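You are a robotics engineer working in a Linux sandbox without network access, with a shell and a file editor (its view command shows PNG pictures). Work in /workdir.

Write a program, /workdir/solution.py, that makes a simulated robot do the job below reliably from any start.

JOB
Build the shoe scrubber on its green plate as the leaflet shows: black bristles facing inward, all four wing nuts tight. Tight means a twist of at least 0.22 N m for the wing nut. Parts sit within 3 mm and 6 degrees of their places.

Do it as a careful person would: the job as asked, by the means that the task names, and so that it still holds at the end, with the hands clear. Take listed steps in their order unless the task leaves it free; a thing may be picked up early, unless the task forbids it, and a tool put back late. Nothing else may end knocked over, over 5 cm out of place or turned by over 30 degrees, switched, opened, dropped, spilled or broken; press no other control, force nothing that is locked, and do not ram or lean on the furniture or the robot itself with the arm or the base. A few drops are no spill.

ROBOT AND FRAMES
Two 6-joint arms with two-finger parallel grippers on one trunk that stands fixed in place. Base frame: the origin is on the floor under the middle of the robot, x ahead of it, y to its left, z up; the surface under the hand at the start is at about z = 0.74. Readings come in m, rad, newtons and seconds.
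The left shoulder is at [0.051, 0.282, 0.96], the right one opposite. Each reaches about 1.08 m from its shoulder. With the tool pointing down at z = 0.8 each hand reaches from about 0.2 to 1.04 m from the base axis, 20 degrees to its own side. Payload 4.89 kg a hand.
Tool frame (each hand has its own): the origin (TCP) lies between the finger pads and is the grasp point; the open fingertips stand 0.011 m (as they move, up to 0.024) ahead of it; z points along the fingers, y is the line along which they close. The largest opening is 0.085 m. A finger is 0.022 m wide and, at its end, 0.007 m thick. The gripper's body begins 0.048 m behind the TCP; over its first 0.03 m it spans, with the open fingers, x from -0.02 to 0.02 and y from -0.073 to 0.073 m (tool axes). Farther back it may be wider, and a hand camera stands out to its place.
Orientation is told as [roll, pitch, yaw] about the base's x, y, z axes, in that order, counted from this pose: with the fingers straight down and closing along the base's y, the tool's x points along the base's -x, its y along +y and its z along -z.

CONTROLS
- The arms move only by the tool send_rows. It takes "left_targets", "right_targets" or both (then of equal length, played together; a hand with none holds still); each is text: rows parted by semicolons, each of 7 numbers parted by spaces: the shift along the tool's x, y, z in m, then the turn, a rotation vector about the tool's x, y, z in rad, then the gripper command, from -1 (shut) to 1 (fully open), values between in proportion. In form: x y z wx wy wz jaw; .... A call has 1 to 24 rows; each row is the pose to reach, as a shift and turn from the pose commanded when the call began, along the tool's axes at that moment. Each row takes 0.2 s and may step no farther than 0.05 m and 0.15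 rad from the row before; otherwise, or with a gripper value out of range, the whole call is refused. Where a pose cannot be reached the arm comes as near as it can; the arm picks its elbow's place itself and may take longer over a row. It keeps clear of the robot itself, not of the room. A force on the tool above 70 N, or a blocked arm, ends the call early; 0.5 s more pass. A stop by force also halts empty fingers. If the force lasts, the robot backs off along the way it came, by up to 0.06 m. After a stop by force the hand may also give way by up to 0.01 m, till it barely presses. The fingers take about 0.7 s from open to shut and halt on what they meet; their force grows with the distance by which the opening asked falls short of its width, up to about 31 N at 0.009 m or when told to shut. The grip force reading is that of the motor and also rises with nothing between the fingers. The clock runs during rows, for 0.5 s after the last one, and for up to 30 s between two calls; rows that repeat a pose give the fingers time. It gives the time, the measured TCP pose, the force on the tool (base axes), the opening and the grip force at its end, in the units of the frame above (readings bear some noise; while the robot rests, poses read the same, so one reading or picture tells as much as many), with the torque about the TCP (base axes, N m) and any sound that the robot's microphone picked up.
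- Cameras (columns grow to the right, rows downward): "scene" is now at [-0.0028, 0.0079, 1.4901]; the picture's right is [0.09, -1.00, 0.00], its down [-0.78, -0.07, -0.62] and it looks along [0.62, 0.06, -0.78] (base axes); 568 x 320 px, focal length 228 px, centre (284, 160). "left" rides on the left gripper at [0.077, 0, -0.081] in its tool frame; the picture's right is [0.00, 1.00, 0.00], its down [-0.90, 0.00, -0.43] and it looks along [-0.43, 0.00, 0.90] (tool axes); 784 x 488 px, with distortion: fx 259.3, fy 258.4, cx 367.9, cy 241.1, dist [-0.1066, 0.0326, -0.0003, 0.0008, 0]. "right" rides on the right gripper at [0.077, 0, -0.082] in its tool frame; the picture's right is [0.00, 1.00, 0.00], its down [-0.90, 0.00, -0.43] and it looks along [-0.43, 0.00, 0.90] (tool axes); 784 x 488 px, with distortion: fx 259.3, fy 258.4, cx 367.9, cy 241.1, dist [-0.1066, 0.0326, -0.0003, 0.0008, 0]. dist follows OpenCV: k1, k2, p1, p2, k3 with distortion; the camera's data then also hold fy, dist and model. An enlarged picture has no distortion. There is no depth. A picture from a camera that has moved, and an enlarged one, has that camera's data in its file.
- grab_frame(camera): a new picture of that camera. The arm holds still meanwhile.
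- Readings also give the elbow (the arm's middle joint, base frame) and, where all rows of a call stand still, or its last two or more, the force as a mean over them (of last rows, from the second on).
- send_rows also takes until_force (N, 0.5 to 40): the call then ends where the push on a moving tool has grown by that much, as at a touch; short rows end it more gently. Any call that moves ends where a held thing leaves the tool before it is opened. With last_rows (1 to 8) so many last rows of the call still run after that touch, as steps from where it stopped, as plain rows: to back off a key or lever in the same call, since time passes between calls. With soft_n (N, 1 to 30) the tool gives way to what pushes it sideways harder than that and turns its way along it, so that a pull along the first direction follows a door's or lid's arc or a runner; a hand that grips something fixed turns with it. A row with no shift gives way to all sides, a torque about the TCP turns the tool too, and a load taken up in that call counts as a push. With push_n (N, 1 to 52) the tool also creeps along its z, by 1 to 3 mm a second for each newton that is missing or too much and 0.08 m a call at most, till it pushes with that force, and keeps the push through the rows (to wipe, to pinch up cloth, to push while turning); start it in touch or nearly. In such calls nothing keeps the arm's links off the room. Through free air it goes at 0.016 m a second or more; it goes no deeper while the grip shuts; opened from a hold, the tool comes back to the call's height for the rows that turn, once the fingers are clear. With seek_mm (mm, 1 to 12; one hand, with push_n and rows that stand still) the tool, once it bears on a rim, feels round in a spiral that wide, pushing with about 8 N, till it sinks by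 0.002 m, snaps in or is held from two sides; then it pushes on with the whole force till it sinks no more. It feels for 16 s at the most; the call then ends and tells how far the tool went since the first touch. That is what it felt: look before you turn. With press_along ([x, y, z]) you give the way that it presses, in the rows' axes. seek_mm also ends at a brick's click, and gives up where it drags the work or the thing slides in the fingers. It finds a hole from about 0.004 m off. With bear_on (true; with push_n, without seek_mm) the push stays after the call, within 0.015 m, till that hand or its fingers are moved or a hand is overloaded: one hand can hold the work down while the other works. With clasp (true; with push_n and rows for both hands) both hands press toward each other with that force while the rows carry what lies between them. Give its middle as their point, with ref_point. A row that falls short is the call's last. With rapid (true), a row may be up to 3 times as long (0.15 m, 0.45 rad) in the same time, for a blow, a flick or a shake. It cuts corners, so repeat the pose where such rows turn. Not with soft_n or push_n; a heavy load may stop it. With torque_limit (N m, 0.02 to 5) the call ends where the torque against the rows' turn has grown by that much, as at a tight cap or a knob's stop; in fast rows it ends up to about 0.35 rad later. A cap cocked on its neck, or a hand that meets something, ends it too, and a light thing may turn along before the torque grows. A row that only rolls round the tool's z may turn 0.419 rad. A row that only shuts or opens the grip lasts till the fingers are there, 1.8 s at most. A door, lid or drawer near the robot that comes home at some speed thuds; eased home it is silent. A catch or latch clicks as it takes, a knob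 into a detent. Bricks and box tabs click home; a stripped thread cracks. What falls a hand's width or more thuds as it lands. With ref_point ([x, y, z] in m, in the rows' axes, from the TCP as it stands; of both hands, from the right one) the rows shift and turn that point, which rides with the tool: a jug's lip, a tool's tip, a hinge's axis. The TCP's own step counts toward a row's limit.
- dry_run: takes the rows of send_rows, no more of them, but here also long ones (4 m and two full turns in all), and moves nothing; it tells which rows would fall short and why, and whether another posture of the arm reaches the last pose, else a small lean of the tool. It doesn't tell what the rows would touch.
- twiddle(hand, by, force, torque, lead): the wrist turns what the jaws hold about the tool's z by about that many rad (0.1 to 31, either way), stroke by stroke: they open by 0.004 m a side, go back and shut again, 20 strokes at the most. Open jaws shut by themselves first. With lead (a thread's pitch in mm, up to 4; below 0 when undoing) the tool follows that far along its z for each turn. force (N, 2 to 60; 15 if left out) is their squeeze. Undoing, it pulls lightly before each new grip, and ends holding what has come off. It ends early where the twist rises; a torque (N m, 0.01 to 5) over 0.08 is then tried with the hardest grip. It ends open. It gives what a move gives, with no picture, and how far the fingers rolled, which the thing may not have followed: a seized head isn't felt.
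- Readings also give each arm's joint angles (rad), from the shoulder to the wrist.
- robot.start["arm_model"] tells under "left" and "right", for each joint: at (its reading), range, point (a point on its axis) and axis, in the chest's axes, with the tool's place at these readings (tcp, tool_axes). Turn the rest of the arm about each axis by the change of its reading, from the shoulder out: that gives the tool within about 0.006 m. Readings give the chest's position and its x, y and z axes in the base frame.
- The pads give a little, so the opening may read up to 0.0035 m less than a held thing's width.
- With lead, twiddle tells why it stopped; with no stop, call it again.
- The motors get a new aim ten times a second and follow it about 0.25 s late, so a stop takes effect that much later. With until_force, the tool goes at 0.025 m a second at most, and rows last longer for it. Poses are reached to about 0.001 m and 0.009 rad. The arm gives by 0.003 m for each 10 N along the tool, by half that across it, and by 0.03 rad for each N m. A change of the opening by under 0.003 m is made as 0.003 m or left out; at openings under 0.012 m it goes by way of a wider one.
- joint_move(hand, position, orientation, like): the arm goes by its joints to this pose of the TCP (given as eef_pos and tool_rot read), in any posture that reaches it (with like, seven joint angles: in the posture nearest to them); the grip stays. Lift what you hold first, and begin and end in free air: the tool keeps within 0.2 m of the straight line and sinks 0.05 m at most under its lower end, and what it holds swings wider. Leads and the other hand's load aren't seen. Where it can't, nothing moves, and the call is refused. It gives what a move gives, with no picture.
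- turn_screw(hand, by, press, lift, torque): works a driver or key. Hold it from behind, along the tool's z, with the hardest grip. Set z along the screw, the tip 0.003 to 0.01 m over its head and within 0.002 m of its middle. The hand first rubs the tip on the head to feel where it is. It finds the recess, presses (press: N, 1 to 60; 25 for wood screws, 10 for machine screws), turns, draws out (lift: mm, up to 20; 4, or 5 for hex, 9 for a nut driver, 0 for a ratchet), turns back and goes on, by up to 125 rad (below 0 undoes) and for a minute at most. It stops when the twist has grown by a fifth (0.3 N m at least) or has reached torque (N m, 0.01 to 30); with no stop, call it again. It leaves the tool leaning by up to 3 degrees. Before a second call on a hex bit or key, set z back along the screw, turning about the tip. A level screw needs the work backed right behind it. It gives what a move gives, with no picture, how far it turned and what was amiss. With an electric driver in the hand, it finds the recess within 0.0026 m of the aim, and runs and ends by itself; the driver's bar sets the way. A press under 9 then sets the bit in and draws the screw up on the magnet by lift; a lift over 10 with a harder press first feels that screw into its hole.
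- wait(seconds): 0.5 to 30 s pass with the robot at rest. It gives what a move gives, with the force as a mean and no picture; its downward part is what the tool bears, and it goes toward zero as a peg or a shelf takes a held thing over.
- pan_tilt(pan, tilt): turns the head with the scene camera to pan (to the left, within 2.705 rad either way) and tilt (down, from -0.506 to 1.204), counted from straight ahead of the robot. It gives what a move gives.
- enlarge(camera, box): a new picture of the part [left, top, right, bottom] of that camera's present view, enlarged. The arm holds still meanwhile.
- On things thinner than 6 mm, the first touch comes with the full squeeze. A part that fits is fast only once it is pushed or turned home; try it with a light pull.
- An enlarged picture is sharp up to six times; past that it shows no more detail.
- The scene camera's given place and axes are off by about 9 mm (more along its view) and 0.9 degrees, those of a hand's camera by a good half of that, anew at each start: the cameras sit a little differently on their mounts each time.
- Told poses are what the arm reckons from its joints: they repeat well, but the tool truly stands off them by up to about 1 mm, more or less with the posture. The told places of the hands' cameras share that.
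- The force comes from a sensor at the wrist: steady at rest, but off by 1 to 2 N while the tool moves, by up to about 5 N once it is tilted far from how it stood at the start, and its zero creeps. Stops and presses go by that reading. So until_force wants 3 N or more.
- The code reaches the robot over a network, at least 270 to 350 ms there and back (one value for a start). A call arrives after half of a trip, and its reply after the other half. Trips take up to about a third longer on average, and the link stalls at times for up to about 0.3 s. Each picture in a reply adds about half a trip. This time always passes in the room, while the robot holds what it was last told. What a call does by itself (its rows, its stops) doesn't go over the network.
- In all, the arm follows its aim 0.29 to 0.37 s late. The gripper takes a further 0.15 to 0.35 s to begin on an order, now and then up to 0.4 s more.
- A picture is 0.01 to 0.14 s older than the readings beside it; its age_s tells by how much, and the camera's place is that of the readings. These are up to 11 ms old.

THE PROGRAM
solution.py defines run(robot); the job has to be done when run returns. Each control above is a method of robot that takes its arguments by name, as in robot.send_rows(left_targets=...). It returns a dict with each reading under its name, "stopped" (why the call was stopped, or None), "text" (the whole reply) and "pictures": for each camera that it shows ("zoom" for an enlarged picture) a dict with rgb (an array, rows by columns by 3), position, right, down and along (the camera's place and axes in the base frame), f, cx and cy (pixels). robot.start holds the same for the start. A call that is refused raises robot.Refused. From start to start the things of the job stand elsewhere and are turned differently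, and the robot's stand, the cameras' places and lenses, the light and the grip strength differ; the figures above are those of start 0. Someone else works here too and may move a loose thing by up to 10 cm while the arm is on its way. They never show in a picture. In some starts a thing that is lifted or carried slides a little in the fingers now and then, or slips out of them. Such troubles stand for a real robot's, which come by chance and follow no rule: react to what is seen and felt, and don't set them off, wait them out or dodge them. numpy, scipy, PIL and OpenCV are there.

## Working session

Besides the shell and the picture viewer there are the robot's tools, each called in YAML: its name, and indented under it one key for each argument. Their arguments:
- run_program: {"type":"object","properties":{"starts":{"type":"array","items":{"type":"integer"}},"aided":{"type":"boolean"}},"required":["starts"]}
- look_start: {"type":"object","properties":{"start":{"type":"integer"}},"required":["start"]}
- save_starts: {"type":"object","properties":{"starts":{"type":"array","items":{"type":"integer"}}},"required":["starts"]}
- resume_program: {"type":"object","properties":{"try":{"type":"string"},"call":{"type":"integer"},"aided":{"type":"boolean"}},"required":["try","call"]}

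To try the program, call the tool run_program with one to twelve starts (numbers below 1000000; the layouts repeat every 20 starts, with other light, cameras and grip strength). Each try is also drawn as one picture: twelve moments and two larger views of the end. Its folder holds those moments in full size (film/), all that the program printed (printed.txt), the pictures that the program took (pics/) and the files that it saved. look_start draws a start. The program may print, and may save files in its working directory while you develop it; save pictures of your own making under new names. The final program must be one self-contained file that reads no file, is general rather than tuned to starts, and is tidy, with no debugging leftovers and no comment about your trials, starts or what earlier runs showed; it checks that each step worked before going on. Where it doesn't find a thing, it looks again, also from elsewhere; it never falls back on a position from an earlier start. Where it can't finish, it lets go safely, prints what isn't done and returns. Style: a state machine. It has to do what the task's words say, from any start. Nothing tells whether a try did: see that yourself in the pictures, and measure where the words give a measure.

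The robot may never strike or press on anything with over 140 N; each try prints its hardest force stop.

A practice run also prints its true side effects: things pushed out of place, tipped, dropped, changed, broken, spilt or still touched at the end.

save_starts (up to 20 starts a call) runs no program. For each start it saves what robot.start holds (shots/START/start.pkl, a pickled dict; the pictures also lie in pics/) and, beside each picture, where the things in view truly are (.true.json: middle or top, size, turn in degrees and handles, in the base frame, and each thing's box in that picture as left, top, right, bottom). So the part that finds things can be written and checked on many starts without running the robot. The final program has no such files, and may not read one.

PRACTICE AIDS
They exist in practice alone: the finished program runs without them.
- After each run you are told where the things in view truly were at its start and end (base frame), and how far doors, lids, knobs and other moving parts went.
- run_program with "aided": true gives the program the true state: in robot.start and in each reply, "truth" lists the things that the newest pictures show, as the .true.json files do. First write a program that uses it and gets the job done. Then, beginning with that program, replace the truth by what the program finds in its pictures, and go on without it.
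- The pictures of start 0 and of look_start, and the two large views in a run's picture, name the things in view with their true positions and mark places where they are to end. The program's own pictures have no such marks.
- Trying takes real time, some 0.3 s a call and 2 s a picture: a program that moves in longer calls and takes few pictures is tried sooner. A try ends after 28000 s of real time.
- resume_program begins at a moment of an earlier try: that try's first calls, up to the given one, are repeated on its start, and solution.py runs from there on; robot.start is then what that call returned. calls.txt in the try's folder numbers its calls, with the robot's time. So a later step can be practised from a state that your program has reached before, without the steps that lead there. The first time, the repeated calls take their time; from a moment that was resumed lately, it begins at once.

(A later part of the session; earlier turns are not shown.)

```bash
cd /workdir; cat dev/p3_arm.py dev/p4_plan.py
```

```text
# ---------------------------------------------------------------- arms

FULL_OPENING = 0.0852
NOTHING = 1.5 * MM      # shut jaws that read less hold nothing
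SLACKS = np.array([20, 14, 10, 7, 5]) * MM      # how much wider than a part the jaws may open
DRIFT = np.repeat([0.001, 0.006], 3)      # how unsure a stop leaves the commanded pose; a larger miss is lag
CAMERA_PLACE = (0.077, 0, -0.0817)      # in the tool's frame
LINK_RADII = np.array([0.055, 0.055, 0.055, 0.045, 0.045, 0.07])


class Arm:
    """One arm with its gripper and camera."""

    def __init__(self, robot, name):
        self.robot, self.name = robot, name
        self.side = 1 if name == 'left' else -1
        self.camera = Camera(robot, name)
        self.read(robot.start)
        self.aim, self.opening = self.pose, FULL_OPENING
        self.held = self.grip = self.in_hand = None
        self.park = shift(0.28, 0.41 * self.side, 1.1) @ DOWN
        eye = told_pose(robot.start['pictures'][name])
        self.mount = frame((inverse(self.pose) @ eye)[:3, :3], CAMERA_PLACE)
        forward = (inverse(self.pose @ self.mount) @ eye)[2, 3]      # a camera may sit farther along its view
        self.mount = self.mount @ shift(forward * (abs(forward) > 2 * MM) * Z)
        self.stray = (eye - self.pose @ self.mount)[:3, 3]      # of the camera's told place from the tool's reading
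        self.measure_links(robot.start['arm_model'][name], robot.start['chest position'])

    def measure_links(self, model, chest):
        point, axis = np.array(model['point']), np.array(model['axis'])
        wrist = point[5] + axis[5] * ((point[6] - point[5]) @ axis[5])
        self.base = point[0] + chest
        self.upper = np.linalg.norm(np.cross(point[3] - point[1], axis[1]))
        self.fore = np.linalg.norm(np.cross(point[4] - point[3], axis[1]))
        self.knuckle = abs((wrist - point[4]) @ axis[5])
        self.offset = (wrist - point[0]) @ axis[1]
        self.tool = np.linalg.norm(model['tcp'] - wrist)
        self.limits = np.array(model['range'])[[0, 1, 3, 4, 5, 6]]

    def read(self, reading):
        tilt = Rotation.from_euler('xyz', reading[self.name + '_tool_rot']).as_matrix()
        self.reading, self.told = reading, frame(tilt, reading[self.name + '_eef_pos']) @ DOWN

    @property
    def pose(self):
        return self.camera.bias @ self.told

    @property
    def width(self):
        return self.reading[self.name + '_width']

    @property
    def force(self):
        return np.array(self.reading[self.name + '_ft_force'])

    @property
    def torque(self):
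        return np.array(self.reading[self.name + '_torque'])

    @property
    def spin(self):
        """How far the wrist is rolled about the tool's z."""
        return -self.side * self.reading[self.name + '_joint angles'][6]

    def solve(self, poses):
        """Joint angles for a stack of poses, their room to the limits, and points along the arm."""
        place, tool_x, tool_z = poses[:, :3, 3], poses[:, :3, 0], poses[:, :3, 2]
        wrist = place - self.tool * tool_z
        out = wrist - self.base
        away = np.maximum(np.hypot(out[:, 0], out[:, 1]), abs(self.offset) + 1e-6)
        heading = np.arctan2(out[:, 1], out[:, 0]) - np.arcsin(self.offset / away)
        ahead = np.c_[np.cos(heading), np.sin(heading), np.zeros(len(poses))]
        across = np.cross(Z, ahead)
        link = unit(np.cross(tool_z, across))
        end = out - self.knuckle * link
        far, high = np.sum(end * ahead, 1), end[:, 2]
        cosine = (far ** 2 + high ** 2 - self.upper ** 2 - self.fore ** 2) / (2 * self.upper * self.fore)
        elbow = np.arccos(np.clip(cosine, -1, 1))
        shoulder = np.arctan2(far, high) - np.arctan2(self.fore * np.sin(elbow),
                                                      self.upper + self.fore * np.cos(elbow))
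        pitch = shoulder + elbow + PI / 2 - np.arctan2(np.sum(link * ahead, 1), link[:, 2])
        swing = PI / 2 + np.arcsin(np.clip(self.side * np.sum(tool_z * across, 1), -1, 1))
        roll = -self.side * np.arctan2(np.sum(np.cross(-link, tool_x) * tool_z, 1), np.sum(-link * tool_x, 1))
        joints = np.c_[-self.side * heading, shoulder, elbow, pitch, swing, roll]
        room = np.minimum(joints - self.limits[:, 0], self.limits[:, 1] - joints)
        room[:, 2] = np.minimum(elbow - 0.25, 2.76 - elbow)
        room[:, 4] = 1.25 - np.abs(swing - PI / 2)
        first = wrist - self.knuckle * link
        bend = self.base + self.upper * (np.sin(shoulder)[:, None] * ahead + np.cos(shoulder)[:, None] * Z)
        second = first - self.offset * across
        points = np.stack([wrist, first, second, (3 * second + bend) / 4, (second + bend) / 2, bend], 1)
        return joints, room.min(1), points

    def attitude(self, joints):
        """The tool's rotation at these joint angles."""
        pan, shoulder, elbow, pitch, swing, roll = joints
        return (turn(-self.side * pan * Z) @ turn((shoulder + elbow - pitch) * Y)
                @ turn(self.side * (swing - PI / 2) * X) @ DOWN @ turn(-self.side * roll * Z))[:3, :3]

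    def between(self, start, goal, step=0.035):
        """Poses along a straight line; the wrist turns the way that its joints allow."""
        first, last = self.solve(np.array([start, goal]))[0]
        way = goal[:3, 3] - start[:3, 3]
        swing = np.abs(last - first)[[0, 4, 5]].sum() + abs((last - first) @ [0, 1, 1, -1, 0, 0])
        count = int(max(np.linalg.norm(way) / step, swing / 0.13 if gap(start, goal)[1] > 0.13 else 0)) + 1
        return [frame(self.attitude(first + (last - first) * k), start[:3, 3] + way * k)
                for k in np.arange(1, count) / count] + [goal]

    def rows(self, poses, openings):
        back, rows = inverse(self.aim), [np.zeros(7)]
        for pose, opening in zip(poses, openings):
            row = np.r_[twist(back @ pose), 2 * opening / FULL_OPENING - 1]
            if row[3:6] @ rows[-1][3:6] < -4:
                row[3:6] -= 2 * PI * unit(row[3:6])
            rows.append(row)
        return '; '.join(' '.join('%.5f' % v for v in row) for row in rows[1:])

    def send(self, poses, openings=None, **options):
        """Plays the poses; returns why the robot stopped early, or None."""
        openings = [self.opening] * len(poses) if openings is None else openings
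        for k in range(0, len(poses), 24):
            rows = self.rows(poses[k:k + 24], openings[k:k + 24])
            self.read(self.robot.send_rows(**{self.name + '_targets': rows}, **options))
            self.aim, self.opening = poses[k:k + 24][-1], openings[k:k + 24][-1]
            miss = twist(inverse(self.aim) @ self.pose)
            if self.reading['stopped'] or np.linalg.norm(miss[:3]) > 0.006 or np.linalg.norm(miss[3:]) > 0.04:
                if self.reading['stopped'] or np.linalg.norm(self.force) < 10:      # else it only gives under a load
                    self.aim = self.pose
                return self.reading['stopped'] or 'the arm fell short'
            self.aim = self.aim @ untwist(0.4 * np.clip(miss, -DRIFT, DRIFT))
        return None

    def follow(self, poses):
        """Goes through poses that should all be in free air."""
        stop = self.send(poses)
        if stop:
            raise Trouble(stop)

    def line(self, goal):
        self.follow(self.between(self.aim, goal))

    def feel(self, *goals, force=4):
        """Creeps through the goals; tells whether the hand met something first."""
        poses = [pose for a, b in zip((self.aim, *goals), goals) for pose in self.between(a, b, 0.005)]
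        return self.send(poses, until_force=force) is not None

    def touch_down(self):
        """Creeps down toward the table; tells whether the hand or its load met something."""
        return self.feel(shift((TABLE - self.aim[2, 3]) * Z) @ self.aim)

    def seek(self):
        """Feels round in a small spiral till the held thing sinks over its post."""
        self.send([self.aim] * 2, push_n=8, seek_mm=3, press_along=(-self.aim[2, :3]).tolist())
        self.aim = self.pose

    def roll(self, angle, step, **options):
        """Turns the wrist about the tool's z; tells whether it was stopped."""
        angles = np.linspace(0, angle, int(abs(angle) / step) + 2)[1:]
        return self.send([self.aim @ turn(a * Z) for a in angles], **options) is not None

    def set_jaws(self, opening):
        self.send([self.aim], [min(opening, FULL_OPENING)])

    def take(self, thing, grip):
        """Shuts the jaws on a part, which centres it and turns it flat to the pads."""
        self.set_jaws(0)
        if not max(grip.width - 0.005, 0.4 * grip.width) < self.width < grip.width + 0.003:
            self.set_jaws(grip.width + SLACKS[-2])
            raise Trouble('the jaws did not shut on the %s as they should' % thing.kind)
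        off = apply(inverse(self.pose) @ thing.pose @ grip.pose, grip.point) - grip.point
        self.held, self.grip, self.in_hand = thing, grip, shift(off * (1, 0, 1)) @ inverse(grip.pose)

    def measure_held(self):
        """Finds how the part sits in the hand; tells whether the picture made that clear."""
        if self.width < NOTHING:
            raise Trouble('the %s has slipped out of the jaws' % self.held.kind)
        shape, grip = self.held.shape, self.grip
        shot = self.shoot(apply(self.pose @ self.in_hand, shape.corners), 0.012)
        shot.screens.pop()
        axes = self.pose @ shift(grip.point)
        slid = twist(shift(-grip.point) @ self.in_hand @ grip.pose @ shift(grip.point))
        flat_to_pads = untwist(slid * (1, 0, 1, 0, 1, 0))
        pose = axes @ flat_to_pads @ shift(-grip.point) @ inverse(grip.pose)
        sway = (0.012, 0.1, 0.015)
        best, share = fit(shape, pose, [shot], (0.001, 0.0005, 0.004, *sway), axes)
        if share < 0.7:
            for down, along, swing in grid(np.arange(5) * 0.005, [0, 0.003, -0.003, 0.006, -0.006], [0, 0.12, -0.12]):
                start = shift(along * axes[:3, 0] - down * Z) @ about(axes[:3, 3], swing * axes[:3, 1]) @ pose
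                found = fit(shape, start, [shot], (0.003, 0.0005, 0.004, *sway), axes)
                best, share = found if found[1] > share + 0.03 else (best, share)
        risen = (best @ inverse(pose) @ axes - axes)[2, 3]
        if risen > -0.002:      # it has not slid down, so its depth is better known from the pick
            best = fit(shape, shift(-risen * Z) @ best, [shot], (0.001, 0.0005, 0.0003, *sway), axes)[0]
        if share > 0.45:
            self.in_hand = inverse(self.pose) @ best
        return share > 0.45

    def shoot(self, points, margin=0.006):
        """An enlarged picture that takes in these points; the fingers and what they hold screen part of it."""
        shot = self.camera.enlarge(self.pose @ self.mount, points, margin)
        self.stray += (0.6, 0.6, 0.1) * ((shot.told @ inverse(self.mount) - self.told)[:3, 3] - self.stray)
        shot.told = shift(-self.stray) @ shot.told
        self.told = shot.told @ inverse(self.mount)       # steadier than the reading at the end of a move
        shot.screens = [(gripper_outline(round(self.width / MM)), self.pose)]
        shot.screens += [(self.held.shape, self.pose @ self.in_hand)] if self.held else []
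        return shot

    def viewpoint(self, target, distance, rotation, lean):
        """The tool pose whose camera sees the target clear of the fingers, from this distance."""
        way = rotation[:3, :3] @ (-np.sin(lean), 0, np.cos(lean))
        return frame(rotation[:3, :3], target - distance * way - rotation[:3, :3] @ self.mount[:3, 3])


# ---------------------------------------------------------------- room to move

def run_of(flags, axis, inside):
    """The ends of the stretch round a point of the axis in which the flags are mostly set."""
    gaps = axis[np.convolve(~flags, np.ones(3), 'same') > 2]
    return max(gaps[gaps < inside], default=axis[0]) + 0.006, min(gaps[gaps > inside], default=axis[-1]) - 0.006


class Room:
    """The table's edges, the walls on its left and behind it, and the leaflet that leans back under a shelf."""

    def __init__(self, shots, plate):
        x, y = plate[:2, 3]
        table, paper, green = np.nan_to_num(top_view(shots, ('table', 'paper', 'green'), TABLE))
        near, aside = np.abs(MAP_X - x + 0.05) < 0.28, np.abs(MAP_Y - y)
        self.right, self.left = run_of((table[near].mean(0) > 0.12) | (aside < 0.45), MAP_Y, y)
        self.front = run_of((table + green)[:, aside < 0.15].mean(1) > 0.3, MAP_X, x - 0.2)[0]
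        self.back = run_of(table[:, (aside > 0.33) & (aside < 0.53)].mean(1) > 0.15, MAP_X, x)[1]
        self.foot = run_of(paper[:, aside < 0.12].mean(1) < 0.3, MAP_X, x)[1]
        self.leaflet = run_of(table[np.abs(MAP_X - self.foot - 0.025) < 0.015].mean(0) < 0.5, MAP_Y, y)
        if self.left - self.right < 1.0 or self.back - self.front < 0.5 or self.foot > self.back:
            raise Trouble('the table and the leaflet are not made out')

    def holds(self, place):
        """Whether a part can lie here."""
        x, y = place[:2]
        return (self.front + 0.01 < x < self.back - 0.03 and self.right + 0.01 < y < self.left - 0.02
                and (x < self.foot or not self.leaflet[0] < y < self.leaflet[1]))

    def clears(self, points, radius):
        """Whether balls round the points (along the last but one axis) all keep off walls, shelf and leaflet."""
        x, y, z = np.moveaxis(points, -1, 0)
        beside = (y + radius < self.leaflet[0]) | (y - radius > self.leaflet[1]) | (z - radius > TABLE + 0.28)
        return np.all((y + radius < self.left - 0.005) & (x + radius < self.back)
                      & ((z + radius < TABLE + 0.6) | (x + radius < self.foot))
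                      & (beside | (x + 1.2 * radius < self.foot + 0.6 * (z - TABLE))), -1)


class Terrain:
    """The heights of the things on the table, on a millimetre grid, grown sideways by several margins."""
    ORIGIN, SIZE = np.array([0.1, -0.75]), np.array([1150, 1550])
    PRICES = np.array([np.inf, 6, 3, 1.5, 0.5, 0])      # for no room, and for 0, 2, 4, 8 and 16 mm

    def __init__(self, things):
        top = np.full(self.SIZE, TABLE, np.float32)
        for thing in things:
            low, high = (self.cells(ends) for ends in (thing.corners.min(0), thing.corners.max(0) + MM))
            places = grid(*map(np.arange, low, high), [0]) * MM + np.r_[self.ORIGIN + MM / 2, 0]
            patch = top[low[0]:high[0], low[1]:high[1]]
            patch[:] = np.maximum(patch, top_of([thing], places).reshape(patch.shape))
        self.levels = [top]
        for steps in (1, 1, 2, 4):
            self.levels.append(cv2.dilate(self.levels[-1], cv2.getStructuringElement(cv2.MORPH_ELLIPSE, (5, 5)),
                                          iterations=steps))

    def cells(self, points):
        return np.clip(((points[..., :2] - self.ORIGIN) / MM).astype(int), 0, self.SIZE - 1)

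    def headroom(self, points):
        """For each margin, the least height of the points (along the last but one axis) over the things."""
        cells = self.cells(points) @ (self.SIZE[1], 1)
        return np.array([np.min(points[..., 2] - level.ravel()[cells], -1) for level in self.levels])

    def free_radius(self, places, room):
        """How far the places are from things and from the table's edges."""
        away = cv2.distanceTransform(np.uint8(self.levels[0] < TABLE + MM), cv2.DIST_L2, 3) * MM
        cells, x, y = self.cells(places), places[..., 0], places[..., 1]
        return np.min([away[cells[..., 0], cells[..., 1]], x - room.front, room.foot - x,
                       room.left - 0.15 - y, y - room.right], 0)


@lru_cache(maxsize=None)
def hand_points(opening, width):
    """Points on the fingers, both as they open and as they grip (whole mm), and on the rest of the hand."""
    fingers = [prism.edges(3 * MM)[:, :3] for size in {opening, width} for prism in gripper(size)[0]]
    body = [rows[:, :3] for prism in gripper(opening)[1] for rows in (prism.edges(0.014), prism.faces(0.014))]
    return np.vstack(fingers), np.vstack(body)


def carried(poses, points):
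    """The points as each of a stack of poses carries them."""
    return np.float32(points) @ np.float32(poses[:, :3, :3]).transpose(0, 2, 1) + np.float32(poses[:, None, :3, 3])


# ---------------------------------------------------------------- grips and seats

class Grip:
    """A tool pose in a part's frame: the pads meet the part at a point that lies depth behind their tips."""

    def __init__(self, flip, point, width, price=0.0, pitch=0.0, side=np.eye(4), depth=6, aside=0):
        self.width, self.price = width * MM, price + abs(aside) / 20
        self.point = np.array([aside * MM, 0, fingertip(self.width) - depth * MM])
        self.pose = shift(np.array(point) * MM) @ side @ DOWN @ turn(pitch * Y) @ flip @ shift(-self.point)


HALF_TURNS = [np.eye(4), turn(PI * Z)]
ALL_TURNS = [turn(a * Z) for a in np.arange(24) * PI / 12]
PITCHES = [(flip, a) for flip in HALF_TURNS for a in (0, 0.3, -0.3, 0.55, -0.55)]
ROUND = [(flip, a) for flip in HALF_TURNS for a in np.radians(np.arange(-175, 180, 10))]
GRIPS = {
    'red brush': [Grip(f, (x, 0, 13 + 10 * abs(a)), 32, abs(x) / 15 + 6 * abs(a), a)
                  for x in (0, 25, -25) for f, a in PITCHES],
    'scraper bar': [Grip(f, (x, 0, 20), 4, abs(x) / 50 + 6 * abs(a), a) for x in (0, 25, -25) for f, a in PITCHES],
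    'side brush': [Grip(f, (x, 13.4, 14), 52.8, abs(x) / 15 + 6 * abs(a), a) for x in (0, 25, -25) for f, a in PITCHES],
    'sleeve': [Grip(f, (0, 0, 20), 19, 6 * abs(a), a) for f, a in PITCHES[:5]],
    'wing nut': [Grip(np.eye(4), (0, 0, 9), 15.4)],
}
# Grips that only serve to turn a part upright or to get it out of a tight spot.
SPARE_GRIPS = {
    'red brush': [Grip(f, (x, 0, 20), 40, 3 * abs(a), a, turn(PI / 2 * X)) for x in (52, -52) for f, a in PITCHES],
    'scraper bar': [Grip(f, (x, -3, 2), 4, 3 * abs(a), a, turn(PI / 2 * X)) for x in (63, -63) for f, a in PITCHES],
    'side brush': [Grip(f, (x, y, 15), 30, 3 * abs(a), a, turn(b * X))
                   for x in (55, -55) for f, a in PITCHES for y, b in ((0, PI / 2), (6, -PI / 2))],
    'sleeve': [Grip(f, (0, 0, 18), 19, 0, a, aside=d) for f, a in ROUND[9:27] for d in (0, 5, -5)]
    + [Grip(f, (0, y, 15), 30, 1 + y / 5, 0, turn(-PI / 2 * X)) for f in HALF_TURNS for y in (0, 7)],
    'wing nut': [Grip(f, (0, 0, 15), 38.6, 5 - depth, a, turn(PI / 2 * Z), depth, d)
                 for f, a in ROUND[:36] for depth, d in ((5, 0), (5, 5.5), (5, -5.5), (3, 0), (3, 5), (3, -5))]
    + [Grip(f, (0, 0, 15), 37.9, price, a, turn((PI / 2 + roll) * Z), depth, d * sign)
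       for f, a in ROUND[:36] if abs(np.cos(a)) > 0.5 for roll in NUT_ROLLS for sign in (1, -1)
       for price, depth, d in ((1, 5.8, 4.8), (3, 5.3, 5.3), (1, 6.4, 1), (3, 5.7, 1))],
}
ALIKE = {       # the turns that leave a part looking the same
    'red brush': HALF_TURNS, 'scraper bar': HALF_TURNS, 'wing nut': HALF_TURNS,
    'side brush': [np.eye(4), about((0, 0, 0.015), PI * Y)],
    'sleeve': [a @ b for a in ALL_TURNS for b in (np.eye(4), about((0, 0, 0.015), PI * Y))],
}


class Seat:
    """A part's place on the plate, and the height of the pins or studs that it goes over."""

    def __init__(self, kind, x, y, z, yaw=0.0, entry=STUD_TOP):
        self.kind, self.pose = kind, shift(np.array([x, y, z]) * MM) @ turn(yaw * Z)
        self.drop = (entry - z) * MM
        self.thing = None

    def poses(self, plate):
        turns = ALL_TURNS if self.kind in SMALL else ALIKE[self.kind]
        return [plate @ self.pose @ same for same in turns]

    def takes(self, thing, plate, proud=0.0025):
        """Whether the thing sits here as the leaflet shows, or no more than so much higher."""
        local = [inverse(plate @ self.pose) @ thing.pose @ same for same in ALIKE[self.kind]]
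        return thing.kind == self.kind and any(
            np.hypot(*pose[:2, 3]) < 0.003 and -0.003 < pose[2, 3] < proud and pose[2, 2] > np.cos(0.1)
            and (self.kind in SMALL or pose[0, 0] > np.cos(0.05)) for pose in local)


def leaflet_steps():
    return [[Seat('red brush', 0, 0, PLATE_TOP, PI / 2, PIN_TOP)],
            [Seat('red brush', x, 0, PLATE_TOP, PI / 2, PIN_TOP) for x in (-50, 50)],
            [Seat('scraper bar', 0, y, COLLAR_TOP) for y in (-83, 83)],
            [Seat('sleeve', x, y, 22) for x, y in STUDS],
            [Seat('side brush', x, 0, 52, np.sign(x) * PI / 2) for x in (-93, 93)],
            [Seat('wing nut', x, y, 82) for x, y in STUDS]]
```

```bash
cd /workdir; cat dev/p4b_bench.py; for f in p1_shapes p2_vision p2b_find p3_arm p4_plan p4b_bench p5_job; do diff dev/$f.py dev_v25/$f.py; done; ls -la runs/032_start136; cat dev/t52.py
```

```text
# ---------------------------------------------------------------- getting about

HAND_BALLS = np.array([(0, 0, -0.01, 0.04), (0, 0, -0.08, 0.07), (0.08, 0, -0.1, 0.03), (0, 0, -0.19, 0.05)])
LEAST_OPENING = 0.013
SHOVE = 0.064
MISHAP_PRICE = 8
MISHAP_SPREAD = np.c_[np.full((3, 3), 0.42), (0.05, 0.05, np.inf)]      # how far like poses may differ
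OVER_ALL = TABLE + (STUD_TOP + 25) * MM      # hand and load pass over everything from this height up


def upward(tool):
    """The way up that lies in the plane of the pads, for a tool pose or a stack of them."""
    return unit(Z - tool[..., 2:3, 1] * tool[..., :3, 1])


def at_height(pose, least):
    return shift(max(0, least - pose[2, 3]) * Z) @ pose


def load_of(arm):
    """Points on what the hand holds, in the tool's frame."""
    return apply(arm.in_hand, arm.held.shape.corners) if arm.held else np.zeros((0, 3))


def overhead(arm, pose):
    """The pose, raised if need be till hand and load are over all things."""
    size = round(arm.width / MM)
    lowest = apply(pose, np.vstack([*hand_points(size, size), load_of(arm)]))[:, 2].min()
    return shift(max(0, OVER_ALL - lowest) * Z) @ pose


class Bench:
    """What is known of the things on the table, and how the arms get about over them."""

    def __init__(self, arms, room, plate):
        self.arms, self.room, self.plate = arms, room, plate
        self.things, self.shunned, self.mishaps = [plate], [], []
        self.mapped = self.errand = None, None

    def other(self, arm):
        return self.arms[arm is self.arms[0]]

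    def terrain(self, but=None):
        things = [thing for thing in self.things if thing is not but]
        key = [thing.pose.tobytes() for thing in things]
        if key != self.mapped[0]:
            self.mapped = key, Terrain(things)
        return self.mapped[1]

    def ease(self, arm, poses):
        """The joints' room to their limits; none where hand or arm would meet the room, the studs or the robot."""
        _, ease, links = arm.solve(poses)
        balls = np.concatenate([carried(poses, HAND_BALLS[:, :3]), links], 1)
        radii = np.r_[HAND_BALLS[:, 3], LINK_RADII]
        other = self.other(arm)
        parked = np.vstack([other.solve(other.park[None])[2][0], apply(other.park, HAND_BALLS[:, :3]),
                            other.base, other.base + other.offset * Y])
        over_plate = np.linalg.norm(links[..., :2] - self.plate.pose[:2, 3], axis=2) < 0.22
        off_trunk = np.minimum(np.linalg.norm(balls - arm.base, axis=2) - 0.18, balls[..., 0] - 0.14) > radii
        free = (self.room.clears(balls, radii) & np.all(off_trunk[:, :len(HAND_BALLS) + 1], 1)
                & np.all(links[..., 2] - LINK_RADII > TABLE + np.where(over_plate, 0.11, 0.065), 1)
                & (np.linalg.norm(balls[:, :, None] - parked, axis=3).min((1, 2)) > 0.21))
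        return np.where(free, ease, -1)

    def hand_price(self, poses, width, slack, but):
        """The price of how near the fingers and the rest of the hand come to the things."""
        opening = np.clip(width + slack, LEAST_OPENING, FULL_OPENING)
        fingers, body = (self.terrain(but).headroom(carried(poses, points))
                         for points in hand_points(round(opening / MM), round(width / MM)))
        return (Terrain.PRICES[np.sum(fingers > 0.7 * MM, 0)] + 3 * np.exp(-np.abs(fingers[0]) / 0.002)
                + Terrain.PRICES[[0, 0, 0, 1, 3, 5]][np.sum(body > 0.005, 0)] + 3 * np.exp(-np.abs(body[0]) / 0.008))

    def rate(self, arm, poses, width=FULL_OPENING, but=None, slack=SLACKS[-1]):
        """A price for each tool pose: low where arm and hand have room and have had no mishap, infinite if barred."""
        prices = np.full(len(poses), np.inf)
        kept = np.flatnonzero(poses[:, 2, 2] < -np.cos(1.0))
        if len(kept):
            raised = poses[kept]
            raised[:, :3, 3] += 0.05 * upward(raised)
            raised[:, 2, 3] = np.maximum(raised[:, 2, 3], TABLE + 0.17)
            ease = np.minimum(self.ease(arm, poses[kept]), self.ease(arm, raised))
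            kept, ease = kept[ease > 0.04], ease[ease > 0.04]
        if len(kept):
            poses = poses[kept]
            prices[kept] = (0.3 / ease + 0.2 * np.abs(arm.solve(poses)[0][:, 5]) + 3 * (1 + poses[:, 2, 2])
                            + 5 * np.abs(poses[:, 2, 1]) + 6 * np.maximum(0, -arm.side * poses[:, 1, 3])
                            + self.hand_price(poses, width, slack, but))
            for pose in (pose for unlucky, pose in self.mishaps if unlucky is arm):
                prices[kept] += MISHAP_PRICE * np.exp(-np.sum(((poses - pose)[:, :3] / MISHAP_SPREAD) ** 2, (1, 2)))
        return prices

    def opening_for(self, pose, width, but=None):
        """The widest opening round a part for which the neighbours leave room."""
        prices = np.array([self.hand_price(pose[None], width, slack, but)[0] for slack in SLACKS])
        best = np.argmin(np.minimum(prices, 99) + 0.035 / SLACKS)
        return np.clip(width + SLACKS[best if np.isfinite(prices[best]) else -1], LEAST_OPENING, FULL_OPENING)

    def shoves(self, arm, thing):
        """The ways to push a thing with the fingertips, as low as they can go: a price, the first and last pose."""
        terrain, points = self.terrain(thing), apply(thing.pose, thing.shape.edges[:, :3])
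        for spin, flip in product(ALL_TURNS, HALF_TURNS):
            steps = np.outer(np.linspace(0, SHOVE, 17), spin[:3, 0])
            end, room = thing.middle + steps[-1], terrain.headroom(points + steps[:, None])[0]
            if room.min() < min(room[0], 0) - 0.002 or not self.room.holds(end):
                continue
            gain = (20 * np.mean(terrain.headroom(points[:, None] + steps[-1])[-1] > -0.002)
                    + 400 * min(terrain.free_radius(end, self.room), 0.05))
            for tip in np.arange(max(points[:, 2].min(), TABLE) + 0.0015, points[:, 2].max() - 0.003, 0.002):
                behind = np.min((points[points[:, 2] > tip - 0.002] - thing.middle) @ spin[:3, 0]) - 0.015
                first = shift(*thing.middle[:2], tip + fingertip(LEAST_OPENING)) @ spin @ shift(behind * X)
                tools = np.array([shift(step) @ first @ flip @ DOWN for step in steps])
                price = self.rate(arm, tools, LEAST_OPENING, thing, 0).max()
                if np.isfinite(price):
                    yield price + 500 * (tip - TABLE) - gain, tools[0], tools[-1]
                    break

    def crossing(self, arm, stops):
        """Poses over all things from above the first stop to above the last; None if the arm can't take them."""
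        def through(poses):
            return np.array([poses[0]] + [pose for a, b in zip(poses, poses[1:]) if sum(gap(a, b)) > 1e-4
                                          for pose in arm.between(a, b)])
        floor = max(overhead(arm, frame(pose[:3, :3]))[2, 3] for pose in through(stops))
        poses = through([at_height(stop, floor) for stop in stops])
        if np.all(self.ease(arm, poses[1:]) > 0) and self.room.clears(carried(poses[1:], load_of(arm)), 0.005).all():
            return list(poses)
        return None

    def travel(self, arm, goal, alone=True):
        """Goes up, across and, by feel, down to the goal; the other arm makes way first."""
        if alone:
            self.park(self.other(arm))
        self.errand = arm, goal
        start, middle = arm.aim, (self.plate.pose[0, 3] - 0.2, 0.15 * arm.side, TABLE + 0.2)
        for stops in ([], [frame(goal[:3, :3], start[:3, 3])], [frame(start[:3, :3], goal[:3, 3])],
                      [frame(start[:3, :3], middle), frame(goal[:3, :3], middle)]):
            poses = self.crossing(arm, [start, *stops, goal])
            if poses:
                break
        else:
            raise Trouble('there is no free way for the %s arm' % arm.name)
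        low = overhead(arm, goal)
        arm.follow(arm.between(start, poses[0]) + poses[1:] + arm.between(poses[-1], low))
        if low[2, 3] > goal[2, 3] + MM and arm.feel(goal, force=6):
            raise Trouble('the %s hand met something on its way down' % arm.name)

    def park(self, arm):
        if gap(arm.pose, arm.park)[0] > 0.02:
            self.travel(arm, arm.park, alone=False)

    def view_from(self, arm, target, distance, rotation, lean):
        """Brings the hand's camera to look at a target, as nearly as asked as the arm can; tells if it could."""
        changes = grid([0, -0.15, -0.3, -0.5, 0.15], [0, 0.15, -0.15, 0.3, -0.3], [0, 0.4, -0.4], [0, 0.05])
        poses = np.array([
            arm.viewpoint(target, distance + back, turn((roll, pitch, 0)) @ turn(yaw * Z) @ rotation, lean)
            for pitch, roll, yaw, back in changes])
        prices = self.rate(arm, poses) + np.abs(changes) @ (12, 14, 6, 40)
        if np.isinf(prices.min()):
            return False
        self.travel(arm, poses[prices.argmin()])
        if not arm.held and arm.opening < FULL_OPENING:
            arm.set_jaws(FULL_OPENING)
        return True

    def free_places(self, count):
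        """Bare places in front of the plate, the roomiest and most central first."""
        wanted = self.plate.pose[:3, 3] * (1, 0.7, 1) - 0.23 * X
        places = wanted + grid(np.arange(-0.12, 0.1, 0.02), np.arange(-0.3, 0.31, 0.02), [0])
        merit = (np.minimum(self.terrain().free_radius(places, self.room), 0.125)
                 - 0.15 * np.linalg.norm(places - wanted, axis=1))
        chosen = list(self.shunned)
        for _ in range(count):
            taken = sum(np.linalg.norm((places - place)[:, :2], axis=1) < 0.05 for place in chosen)
            chosen.append(places[np.argmax(merit - taken)])
        return chosen[-count:]

    def bare_under(self, shape, poses):
        """For which poses of a part there is bare table under it and round it."""
        points = carried(poses, shape.edges[::3, :3])
        points[..., 2] = TABLE + MM
        return (self.terrain().headroom(points)[-1] > 0) & (points[..., 0].min(1) > self.room.front + 0.02)
26,27d25
<         forward = (inverse(self.pose @ self.mount) @ eye)[2, 3]      # a camera may sit farther along its view
<         self.mount = self.mount @ shift(forward * (abs(forward) > 2 * MM) * Z)
total 1296
drwxr-xr-x   4 agent agent    4096 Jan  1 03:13 .
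drwxr-xr-x 117 agent agent    4096 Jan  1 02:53 ..
-rw-r--r--   1 agent agent   11482 Jan  1  1970 calls.txt
drwxr-xr-x   2 agent agent    4096 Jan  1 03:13 film
-rw-r--r--   1 agent agent 1288169 Jan  1  1970 film.png
drwxr-xr-x   2 agent agent    4096 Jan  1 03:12 pics
-rw-r--r--   1 agent agent    2031 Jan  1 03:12 printed.txt
-rw-r--r--   1 agent agent     459 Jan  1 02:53 solution.py
from fin import *
F=Fin('030_start120'); job=F.setup()
F.table(295,330)
ims=[]
seats=job.steps[4]
S=M.SHAPES['side brush']
for arm in job.arms:
  for n in (314,316,341,343,368,370,395,397):
    if n not in F.pics: continue
    sh=F.shot(n,arm)
    seat=(max if n>350 else min)(seats,key=lambda s:(job.plate.pose@s.pose)[1,3]); pose=job.plate.pose@seat.pose
    p,share=M.fit(S,pose,[sh],(0.002, 0.002, 0.002, 0.03, 0.03, 0.1))
    print(arm.name,n,share,M.likeness(S,p,[sh]),r(M.twist(M.inverse(pose)@p)))
    if arm.name=='left': ims+=[data.draw(M,sh,[(S,p)],zoom=1)]
data.save(ims,2,'/workdir/pics/b.png',1)
```

```bash
cd /workdir; sed -n 1,270p dev/p5_job.py
```

```text
# ---------------------------------------------------------------- the job

CALIBRATION_VIEWS = [(0, -0.15, 0), (0, -0.15, 1.4), (-0.4, -0.1, 0), (0, -0.55, 0), (0, -0.15, -1.4), (0.25, -0.25, 0)]
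SURVEY_VIEWS = [(-0.38, 0.12), (-0.11, 0.12), (-0.11, 0.36), (-0.38, 0.36)]
SURVEY_NUDGES = [(0, 0), (-0.05, 0.05), (0.06, -0.04), (0.02, 0.1)]
SEARCH_ORDER = ('side brush', 'red brush', 'wing nut', 'sleeve', 'scraper bar')
SEAT_NUDGES = np.array([(0, 0, 0), (0, 0, 0), (1.3, 0, 0), (-1.3, 0, 0), (0, 1.3, 0), (0, -1.3, 0)]) * MM
# How far above its seat a part may seem to stop and still be down; a nut stops where its thread begins.
PROUD = {'red brush': 0.0035, 'scraper bar': 0.006, 'sleeve': 0.006, 'side brush': 0.006, 'wing nut': 0.0105}
TIGHT = 0.42        # N m at the wrist: the twist asked for, the thread's drag and a margin
LEAST_BEND = 0.4        # of the elbow, for work at a nut
MOST_DRAW = 0.04        # how far the plate may be drawn toward the robot
MOST_TROUBLES, MOST_PICKS, MOST_STROKES = 30, 70, 24


class Job:
    """The state machine: each state is a method that returns the next one, or None at the end."""

    def __init__(self, robot):
        self.robot = robot
        self.arms = [Arm(robot, 'left'), Arm(robot, 'right')]
        self.head = Camera(robot, 'scene')
        self.steps = leaflet_steps()
        self.seats = [seat for step in self.steps for seat in step]
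        self.bench = self.plate = self.plate_start = self.overview = None
        self.arm = self.thing = self.grip = self.lean = self.seat = self.goal = None
        self.uncalibrated = list(self.arms)
        self.surveys = self.troubles = self.picks = 0
        self.put_aside = self.stale = False

    def run(self):
        state = self.locate
        while state:
            try:
                state = state()
            except (Trouble, self.robot.Refused, ValueError) as trouble:      # the last: a fit with nothing to go on
                print('%s: %s' % (state.__name__, trouble))
                self.troubles += 1
                state = self.recover if self.troubles < MOST_TROUBLES + 4 else self.finish

    # ------------------------------------------------------------ what is known

    @property
    def spent(self):
        return self.troubles >= MOST_TROUBLES or self.picks >= MOST_PICKS

    @property
    def open_seats(self):
        """The empty seats of the leaflet's first unfinished step."""
        return next((seats for step in self.steps if (seats := [seat for seat in step if not seat.thing])), [])

    @property
    def built(self):
        return [seat.thing for seat in self.seats if seat.thing]

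    @property
    def loose(self):
        return [thing for thing in self.bench.things if thing.kind in GRIPS and thing not in self.built]

    def others(self, thing):
        return [other for other in self.bench.things if other is not thing]

    def seat_of(self, thing, proud=0.0025):
        return next((seat for seat in self.open_seats if seat.takes(thing, self.plate.pose, proud)), None)

    def build_in(self, thing, seat):
        thing.pose = min(seat.poses(self.plate.pose), key=lambda home: gap(home, thing.pose)[1])
        seat.thing, self.bench.mishaps, self.bench.shunned = thing, [], []
        print('%s built in' % thing.kind)

    def move_plate(self, pose):
        change = pose @ inverse(self.plate.pose)
        for thing in [self.plate, *self.built]:
            thing.pose = change @ thing.pose

    def fit_plate(self, rough, shots, rise):
        """The plate's pose in the pictures, and how well they bear it out."""
        screens = [(thing.shape, rough @ inverse(self.plate.pose) @ thing.pose) for thing in self.built]
        return fit_widely(self.plate.shape, rough, shots, (0.002, 0.002, rise, 1e-5, 1e-5, 0.01), screens,
                          grid(*[np.arange(-2, 3) * 0.0035] * 2, [0]))

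    # ------------------------------------------------------------ plans

    def outlets(self, arm, kind):
        """Where a hand can take a part of this kind: (price, state, poses of the part), the cheapest first."""
        shape, seats = SHAPES[kind], [seat for seat in self.open_seats if seat.kind == kind]
        found = [(0, self.insert, [pose for seat in seats for pose in seat.poses(self.plate.pose)])]
        places, detour = self.bench.free_places(3), 24 + MISHAP_PRICE / 2 * len(self.bench.mishaps)
        if kind not in SMALL:
            middle = shift(*places[0][:2], TABLE + 0.17) @ turn(arm.side * PI / 4 * X)
            found.append((detour + 2, self.hand_over, [middle @ same for same in ALIKE[kind]]))
        for k, rest in enumerate(RESTS[kind]):
            yaws = np.arange(12) * PI / 6 if k == 0 else (0, PI / 2, PI) if kind in SMALL else (0, PI)
            poses = np.array([resting(kind, turn(yaw * Z) @ rest, at, TABLE + MM) for at in places for yaw in yaws])
            found.append((detour + (36 + 8 * k if k else 0), self.set_down, poses[self.bench.bare_under(shape, poses)]))
        found = [outlet for outlet in found if len(outlet[2]) and (outlet[1] == self.set_down or not self.put_aside)]
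        return sorted(found, key=lambda outlet: outlet[0])

    def onward(self, arm, kind, grip, in_hand, outlets, limit=np.inf):
        """The cheapest way on for a part in this grip: price, state and the part's pose."""
        best = limit, None, None
        for price, state, poses in outlets:
            if price < best[0] and state != (self.hand_over if grip in GRIPS[kind] else self.insert):
                prices = price + self.bench.rate(arm, np.array(poses) @ inverse(in_hand), grip.width, slack=0.002)
                best = (prices.min(), state, poses[prices.argmin()]) if prices.min() < best[0] else best
        return best if best[1] else (np.inf, None, None)

    def best_pick(self, thing):
        """The cheapest way to take up a part and bring it on: price, arm, grip, the part's like pose and a lean."""
        kind, options = thing.kind, []
        leans = [0] if kind in SMALL else [0, 0.15, -0.15, 0.3, -0.3]
        ways = [(same, lean) for same in ALIKE[kind] for lean in leans]
        for grip in GRIPS[kind] + ([] if self.seat_of(thing, PROUD[kind]) else SPARE_GRIPS[kind]):
            tilted = {lean: grip.pose @ about(grip.point, lean * X) for lean in leans}
            poses = np.array([thing.pose @ same @ tilted[lean] for same, lean in ways])
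            for arm in self.arms:
                prices = self.bench.rate(arm, poses, grip.width, thing) + [50 * abs(lean) for _, lean in ways]
                options.append((grip.price + prices.min(), arm, grip, *ways[prices.argmin()]))
        outlets = {arm: self.outlets(arm, kind) for arm in self.arms}
        best = (np.inf,)
        for price, arm, grip, same, lean in sorted(options, key=lambda option: option[0]):
            if price < best[0]:
                price += self.onward(arm, kind, grip, inverse(grip.pose), outlets[arm], best[0] - price)[0]
                best = (price, arm, grip, thing.pose @ same, lean) if price < best[0] else best
        return best

    def shortfall(self):
        """How far the plate has to be drawn toward the robot for the hands to work all its nuts."""
        tools = np.array([self.plate.pose @ seat.pose @ GRIPS['wing nut'][0].pose for seat in self.steps[-1]])
        way, most = 0, MOST_DRAW - (self.plate_start - self.plate.pose)[0, 3]
        while way + 0.005 <= most and np.max([arm.solve(shift(-way, 0, 0.06) @ tools)[0][:, 2]
                                             for arm in self.arms], 0).min() < LEAST_BEND:
            way += 0.005
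        return way

    # ------------------------------------------------------------ states: getting to know the bench

    def locate(self):
        """Finds the plate and the room with the head's camera."""
        for arm in self.arms:
            arm.line(arm.park)
        for pan in (0, 0.5, -0.5):
            self.robot.pan_tilt(pan=pan + 0.03 * self.troubles, tilt=0.9)
            self.overview = Shot(self.robot.grab_frame(camera='scene')['pictures']['scene'], self.head)
            patch = green_patch(self.overview, TABLE + PLATE_TOP * MM)
            if patch and 0.17 < patch[1].min() and patch[1].max() < 0.33:
                self.plate = Thing('plate', shift(*patch[0], TABLE) @ turn(patch[2] * Z))
                self.head.learn_table(self.overview, self.plate.pose)
                self.bench = Bench(self.arms, Room([self.overview], self.plate.pose), self.plate)
                self.uncalibrated = list(self.arms)
                return self.calibrate
        raise Trouble('the green plate is not in sight')

    def calibrate(self):
        """Finds a hand camera's true place from six views of the plate, and ties its frame to the plate."""
        arm, shots, plate = self.uncalibrated[0], [], self.plate.pose
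        arm.camera.fix, arm.camera.bias = np.eye(4), np.eye(4)
        arm.set_jaws(0)
        fingers, tool = arm.shoot(apply(arm.pose, SEAM), 0.022), arm.pose
        for roll, pitch, yaw in CALIBRATION_VIEWS:
            rotation = turn((roll * arm.side, pitch, 0)) @ turn(yaw * arm.side * Z) @ DOWN
            if not self.bench.view_from(arm, plate[:3, 3] + 0.04 * Z, 0.29, rotation, 0.12):
                continue
            if not shots:
                plate = rough_plate(arm.shoot(plate[:3, 3] + grid([-0.15, 0.15], [-0.15, 0.15], [0]), 0))
            shots.append(arm.shoot(apply(plate, MARKS), 0.018))
        plate, misfit = calibrate(arm.camera, shots, plate, fingers, tool) if len(shots) > 3 else (plate, np.inf)
        if misfit > 0.7 * MM:
            raise Trouble('the views of the plate do not agree')
        if arm is self.arms[0]:
            self.head.bias = shift(*(plate[:2, 3] - self.plate.pose[:2, 3]), 0) @ self.head.bias
            self.plate.pose = self.plate_start = frame(plate[:3, :3], (*plate[:2, 3], TABLE))
        if np.linalg.norm((self.plate.pose - plate)[:2, 3]) > 0.005:
            raise Trouble('the hands see the plate in different places')
        arm.camera.bias = shift((self.plate.pose - plate)[:3, 3])
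        self.uncalibrated.pop(0)
        return self.calibrate if self.uncalibrated else self.survey

    def survey(self):
        """Looks over the whole table, each time from other places, and finds what is not yet built in."""
        bench, shots = self.bench, []
        nudge = SURVEY_NUDGES[self.surveys % len(SURVEY_NUDGES)]
        self.surveys += 1
        for arm in self.arms:
            for ahead, aside in np.add(SURVEY_VIEWS, nudge):
                target = np.array([bench.room.foot + ahead, self.plate.pose[1, 3] + arm.side * aside, TABLE])
                if bench.view_from(arm, target, 0.4, DOWN, 0.12):
                    shots.append(arm.shoot(target + grid([-0.17, 0.19], [-0.22, 0.22], [0]), 0))
                    if arm.camera.table_colour is None:
                        arm.camera.learn_table(shots[-1], self.plate.pose)
        if self.surveys == 1:
            bench.room = Room([*shots, self.overview], self.plate.pose)
        self.find_plate(shots)
        self.find_parts(shots)
        bench.shunned, self.stale, self.thing = [], False, None
        return self.choose

    def find_plate(self, shots):
        pose, share = self.fit_plate(self.plate.pose, shots, 1e-5)
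        for plate in find_boards('plate', shots) if share < 0.55 else ():
            rough = min((plate.pose @ same for same in HALF_TURNS), key=lambda new: gap(new, pose)[1])
            pose, share = max((pose, share), self.fit_plate(rough, shots, 1e-5), key=lambda pair: pair[1])
        if share < 0.35:
            raise Trouble('the plate is not to be seen')
        self.move_plate(pose)

    def find_parts(self, shots):
        """Keeps the parts that are still where they were, and looks for the rest."""
        known = [self.plate, *find_boards('tray', shots, self.bench.things), *self.built]
        known += [thing for thing in self.loose if not thing.doubted and still_there(thing, shots, self.others(thing))]
        for seat in self.open_seats if self.picks else ():
            known += find_on_posts(seat, self.plate.pose, shots, known)
        doubted = [thing for thing in self.loose if thing.doubted]
        for kind in SEARCH_ORDER:
            wanted = sum(seat.kind == kind for seat in self.seats) - sum(thing.kind == kind for thing in known)
            known += find(kind, shots, known, doubted, self.bench.room.holds, wanted) if wanted > 0 else []
        self.bench.things = known

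    # ------------------------------------------------------------ states: fetching a part

    def choose(self):
        """Takes on a part for the leaflet's next step: one that lies on the plate, else the easiest to get at."""
        if not self.open_seats or self.spent:
            return self.finish
        if self.stale:
            return self.survey
        kind, self.put_aside = self.open_seats[0].kind, False
        things = [thing for thing in self.loose if thing.kind == kind]
        if not things:
            raise Trouble('no %s is in sight' % kind)
        things = [thing for thing in things if np.linalg.norm((thing.middle - self.plate.middle)[:2]) < 0.135] or things
        plans = [(self.best_pick(thing), thing) for thing in ([self.thing] if self.thing in things else things)]
        plan, self.thing = min(plans, key=lambda pair: min(pair[0][0], 200) + 10 * pair[1].failures)
        self.arm = plan[1] if np.isfinite(plan[0]) else self.arms[int(self.thing.middle[1] < 0)]
        return self.inspect

    def inspect(self):
        """Looks at the part closely from two sides, and plans the grip."""
        arm, thing, shots = self.arm, self.thing, []
        for yaw in (-0.8, 0.8):
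            if self.bench.view_from(arm, thing.middle, 0.17 + thing.shape.radius, turn(yaw * Z) @ DOWN, 0.4):
                shots.append(arm.shoot(thing.corners, 0.03))
        pose, quality = examine(thing, shots, self.others(thing))
        if quality < 0.5:
            thing.doubted = True
            raise Trouble('the %s is not where it was' % thing.kind)
        thing.pose = pose
        if thing.kind != 'wing nut' and self.seat_of(thing):
            self.build_in(thing, self.seat_of(thing))
            return self.choose
        plan = self.best_pick(thing)
        if np.isinf(plan[0]):
            return self.shove
        self.arm, self.grip, thing.pose, self.lean = plan[1:]
        return self.pick

    def shove(self):
        """Pushes a part that the jaws can't get round out into the open."""
        thing = self.thing
        self.picks += 1
        ways = [(price, arm, start, end) for arm in self.arms for price, start, end in self.bench.shoves(arm, thing)]
        if not ways or self.spent:
            return self.make_room
        _, arm, start, end = min(ways, key=lambda way: way[0])
        self.arm = arm
        arm.set_jaws(LEAST_OPENING)
        self.bench.travel(arm, start)
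        arm.feel(end, force=8)
```

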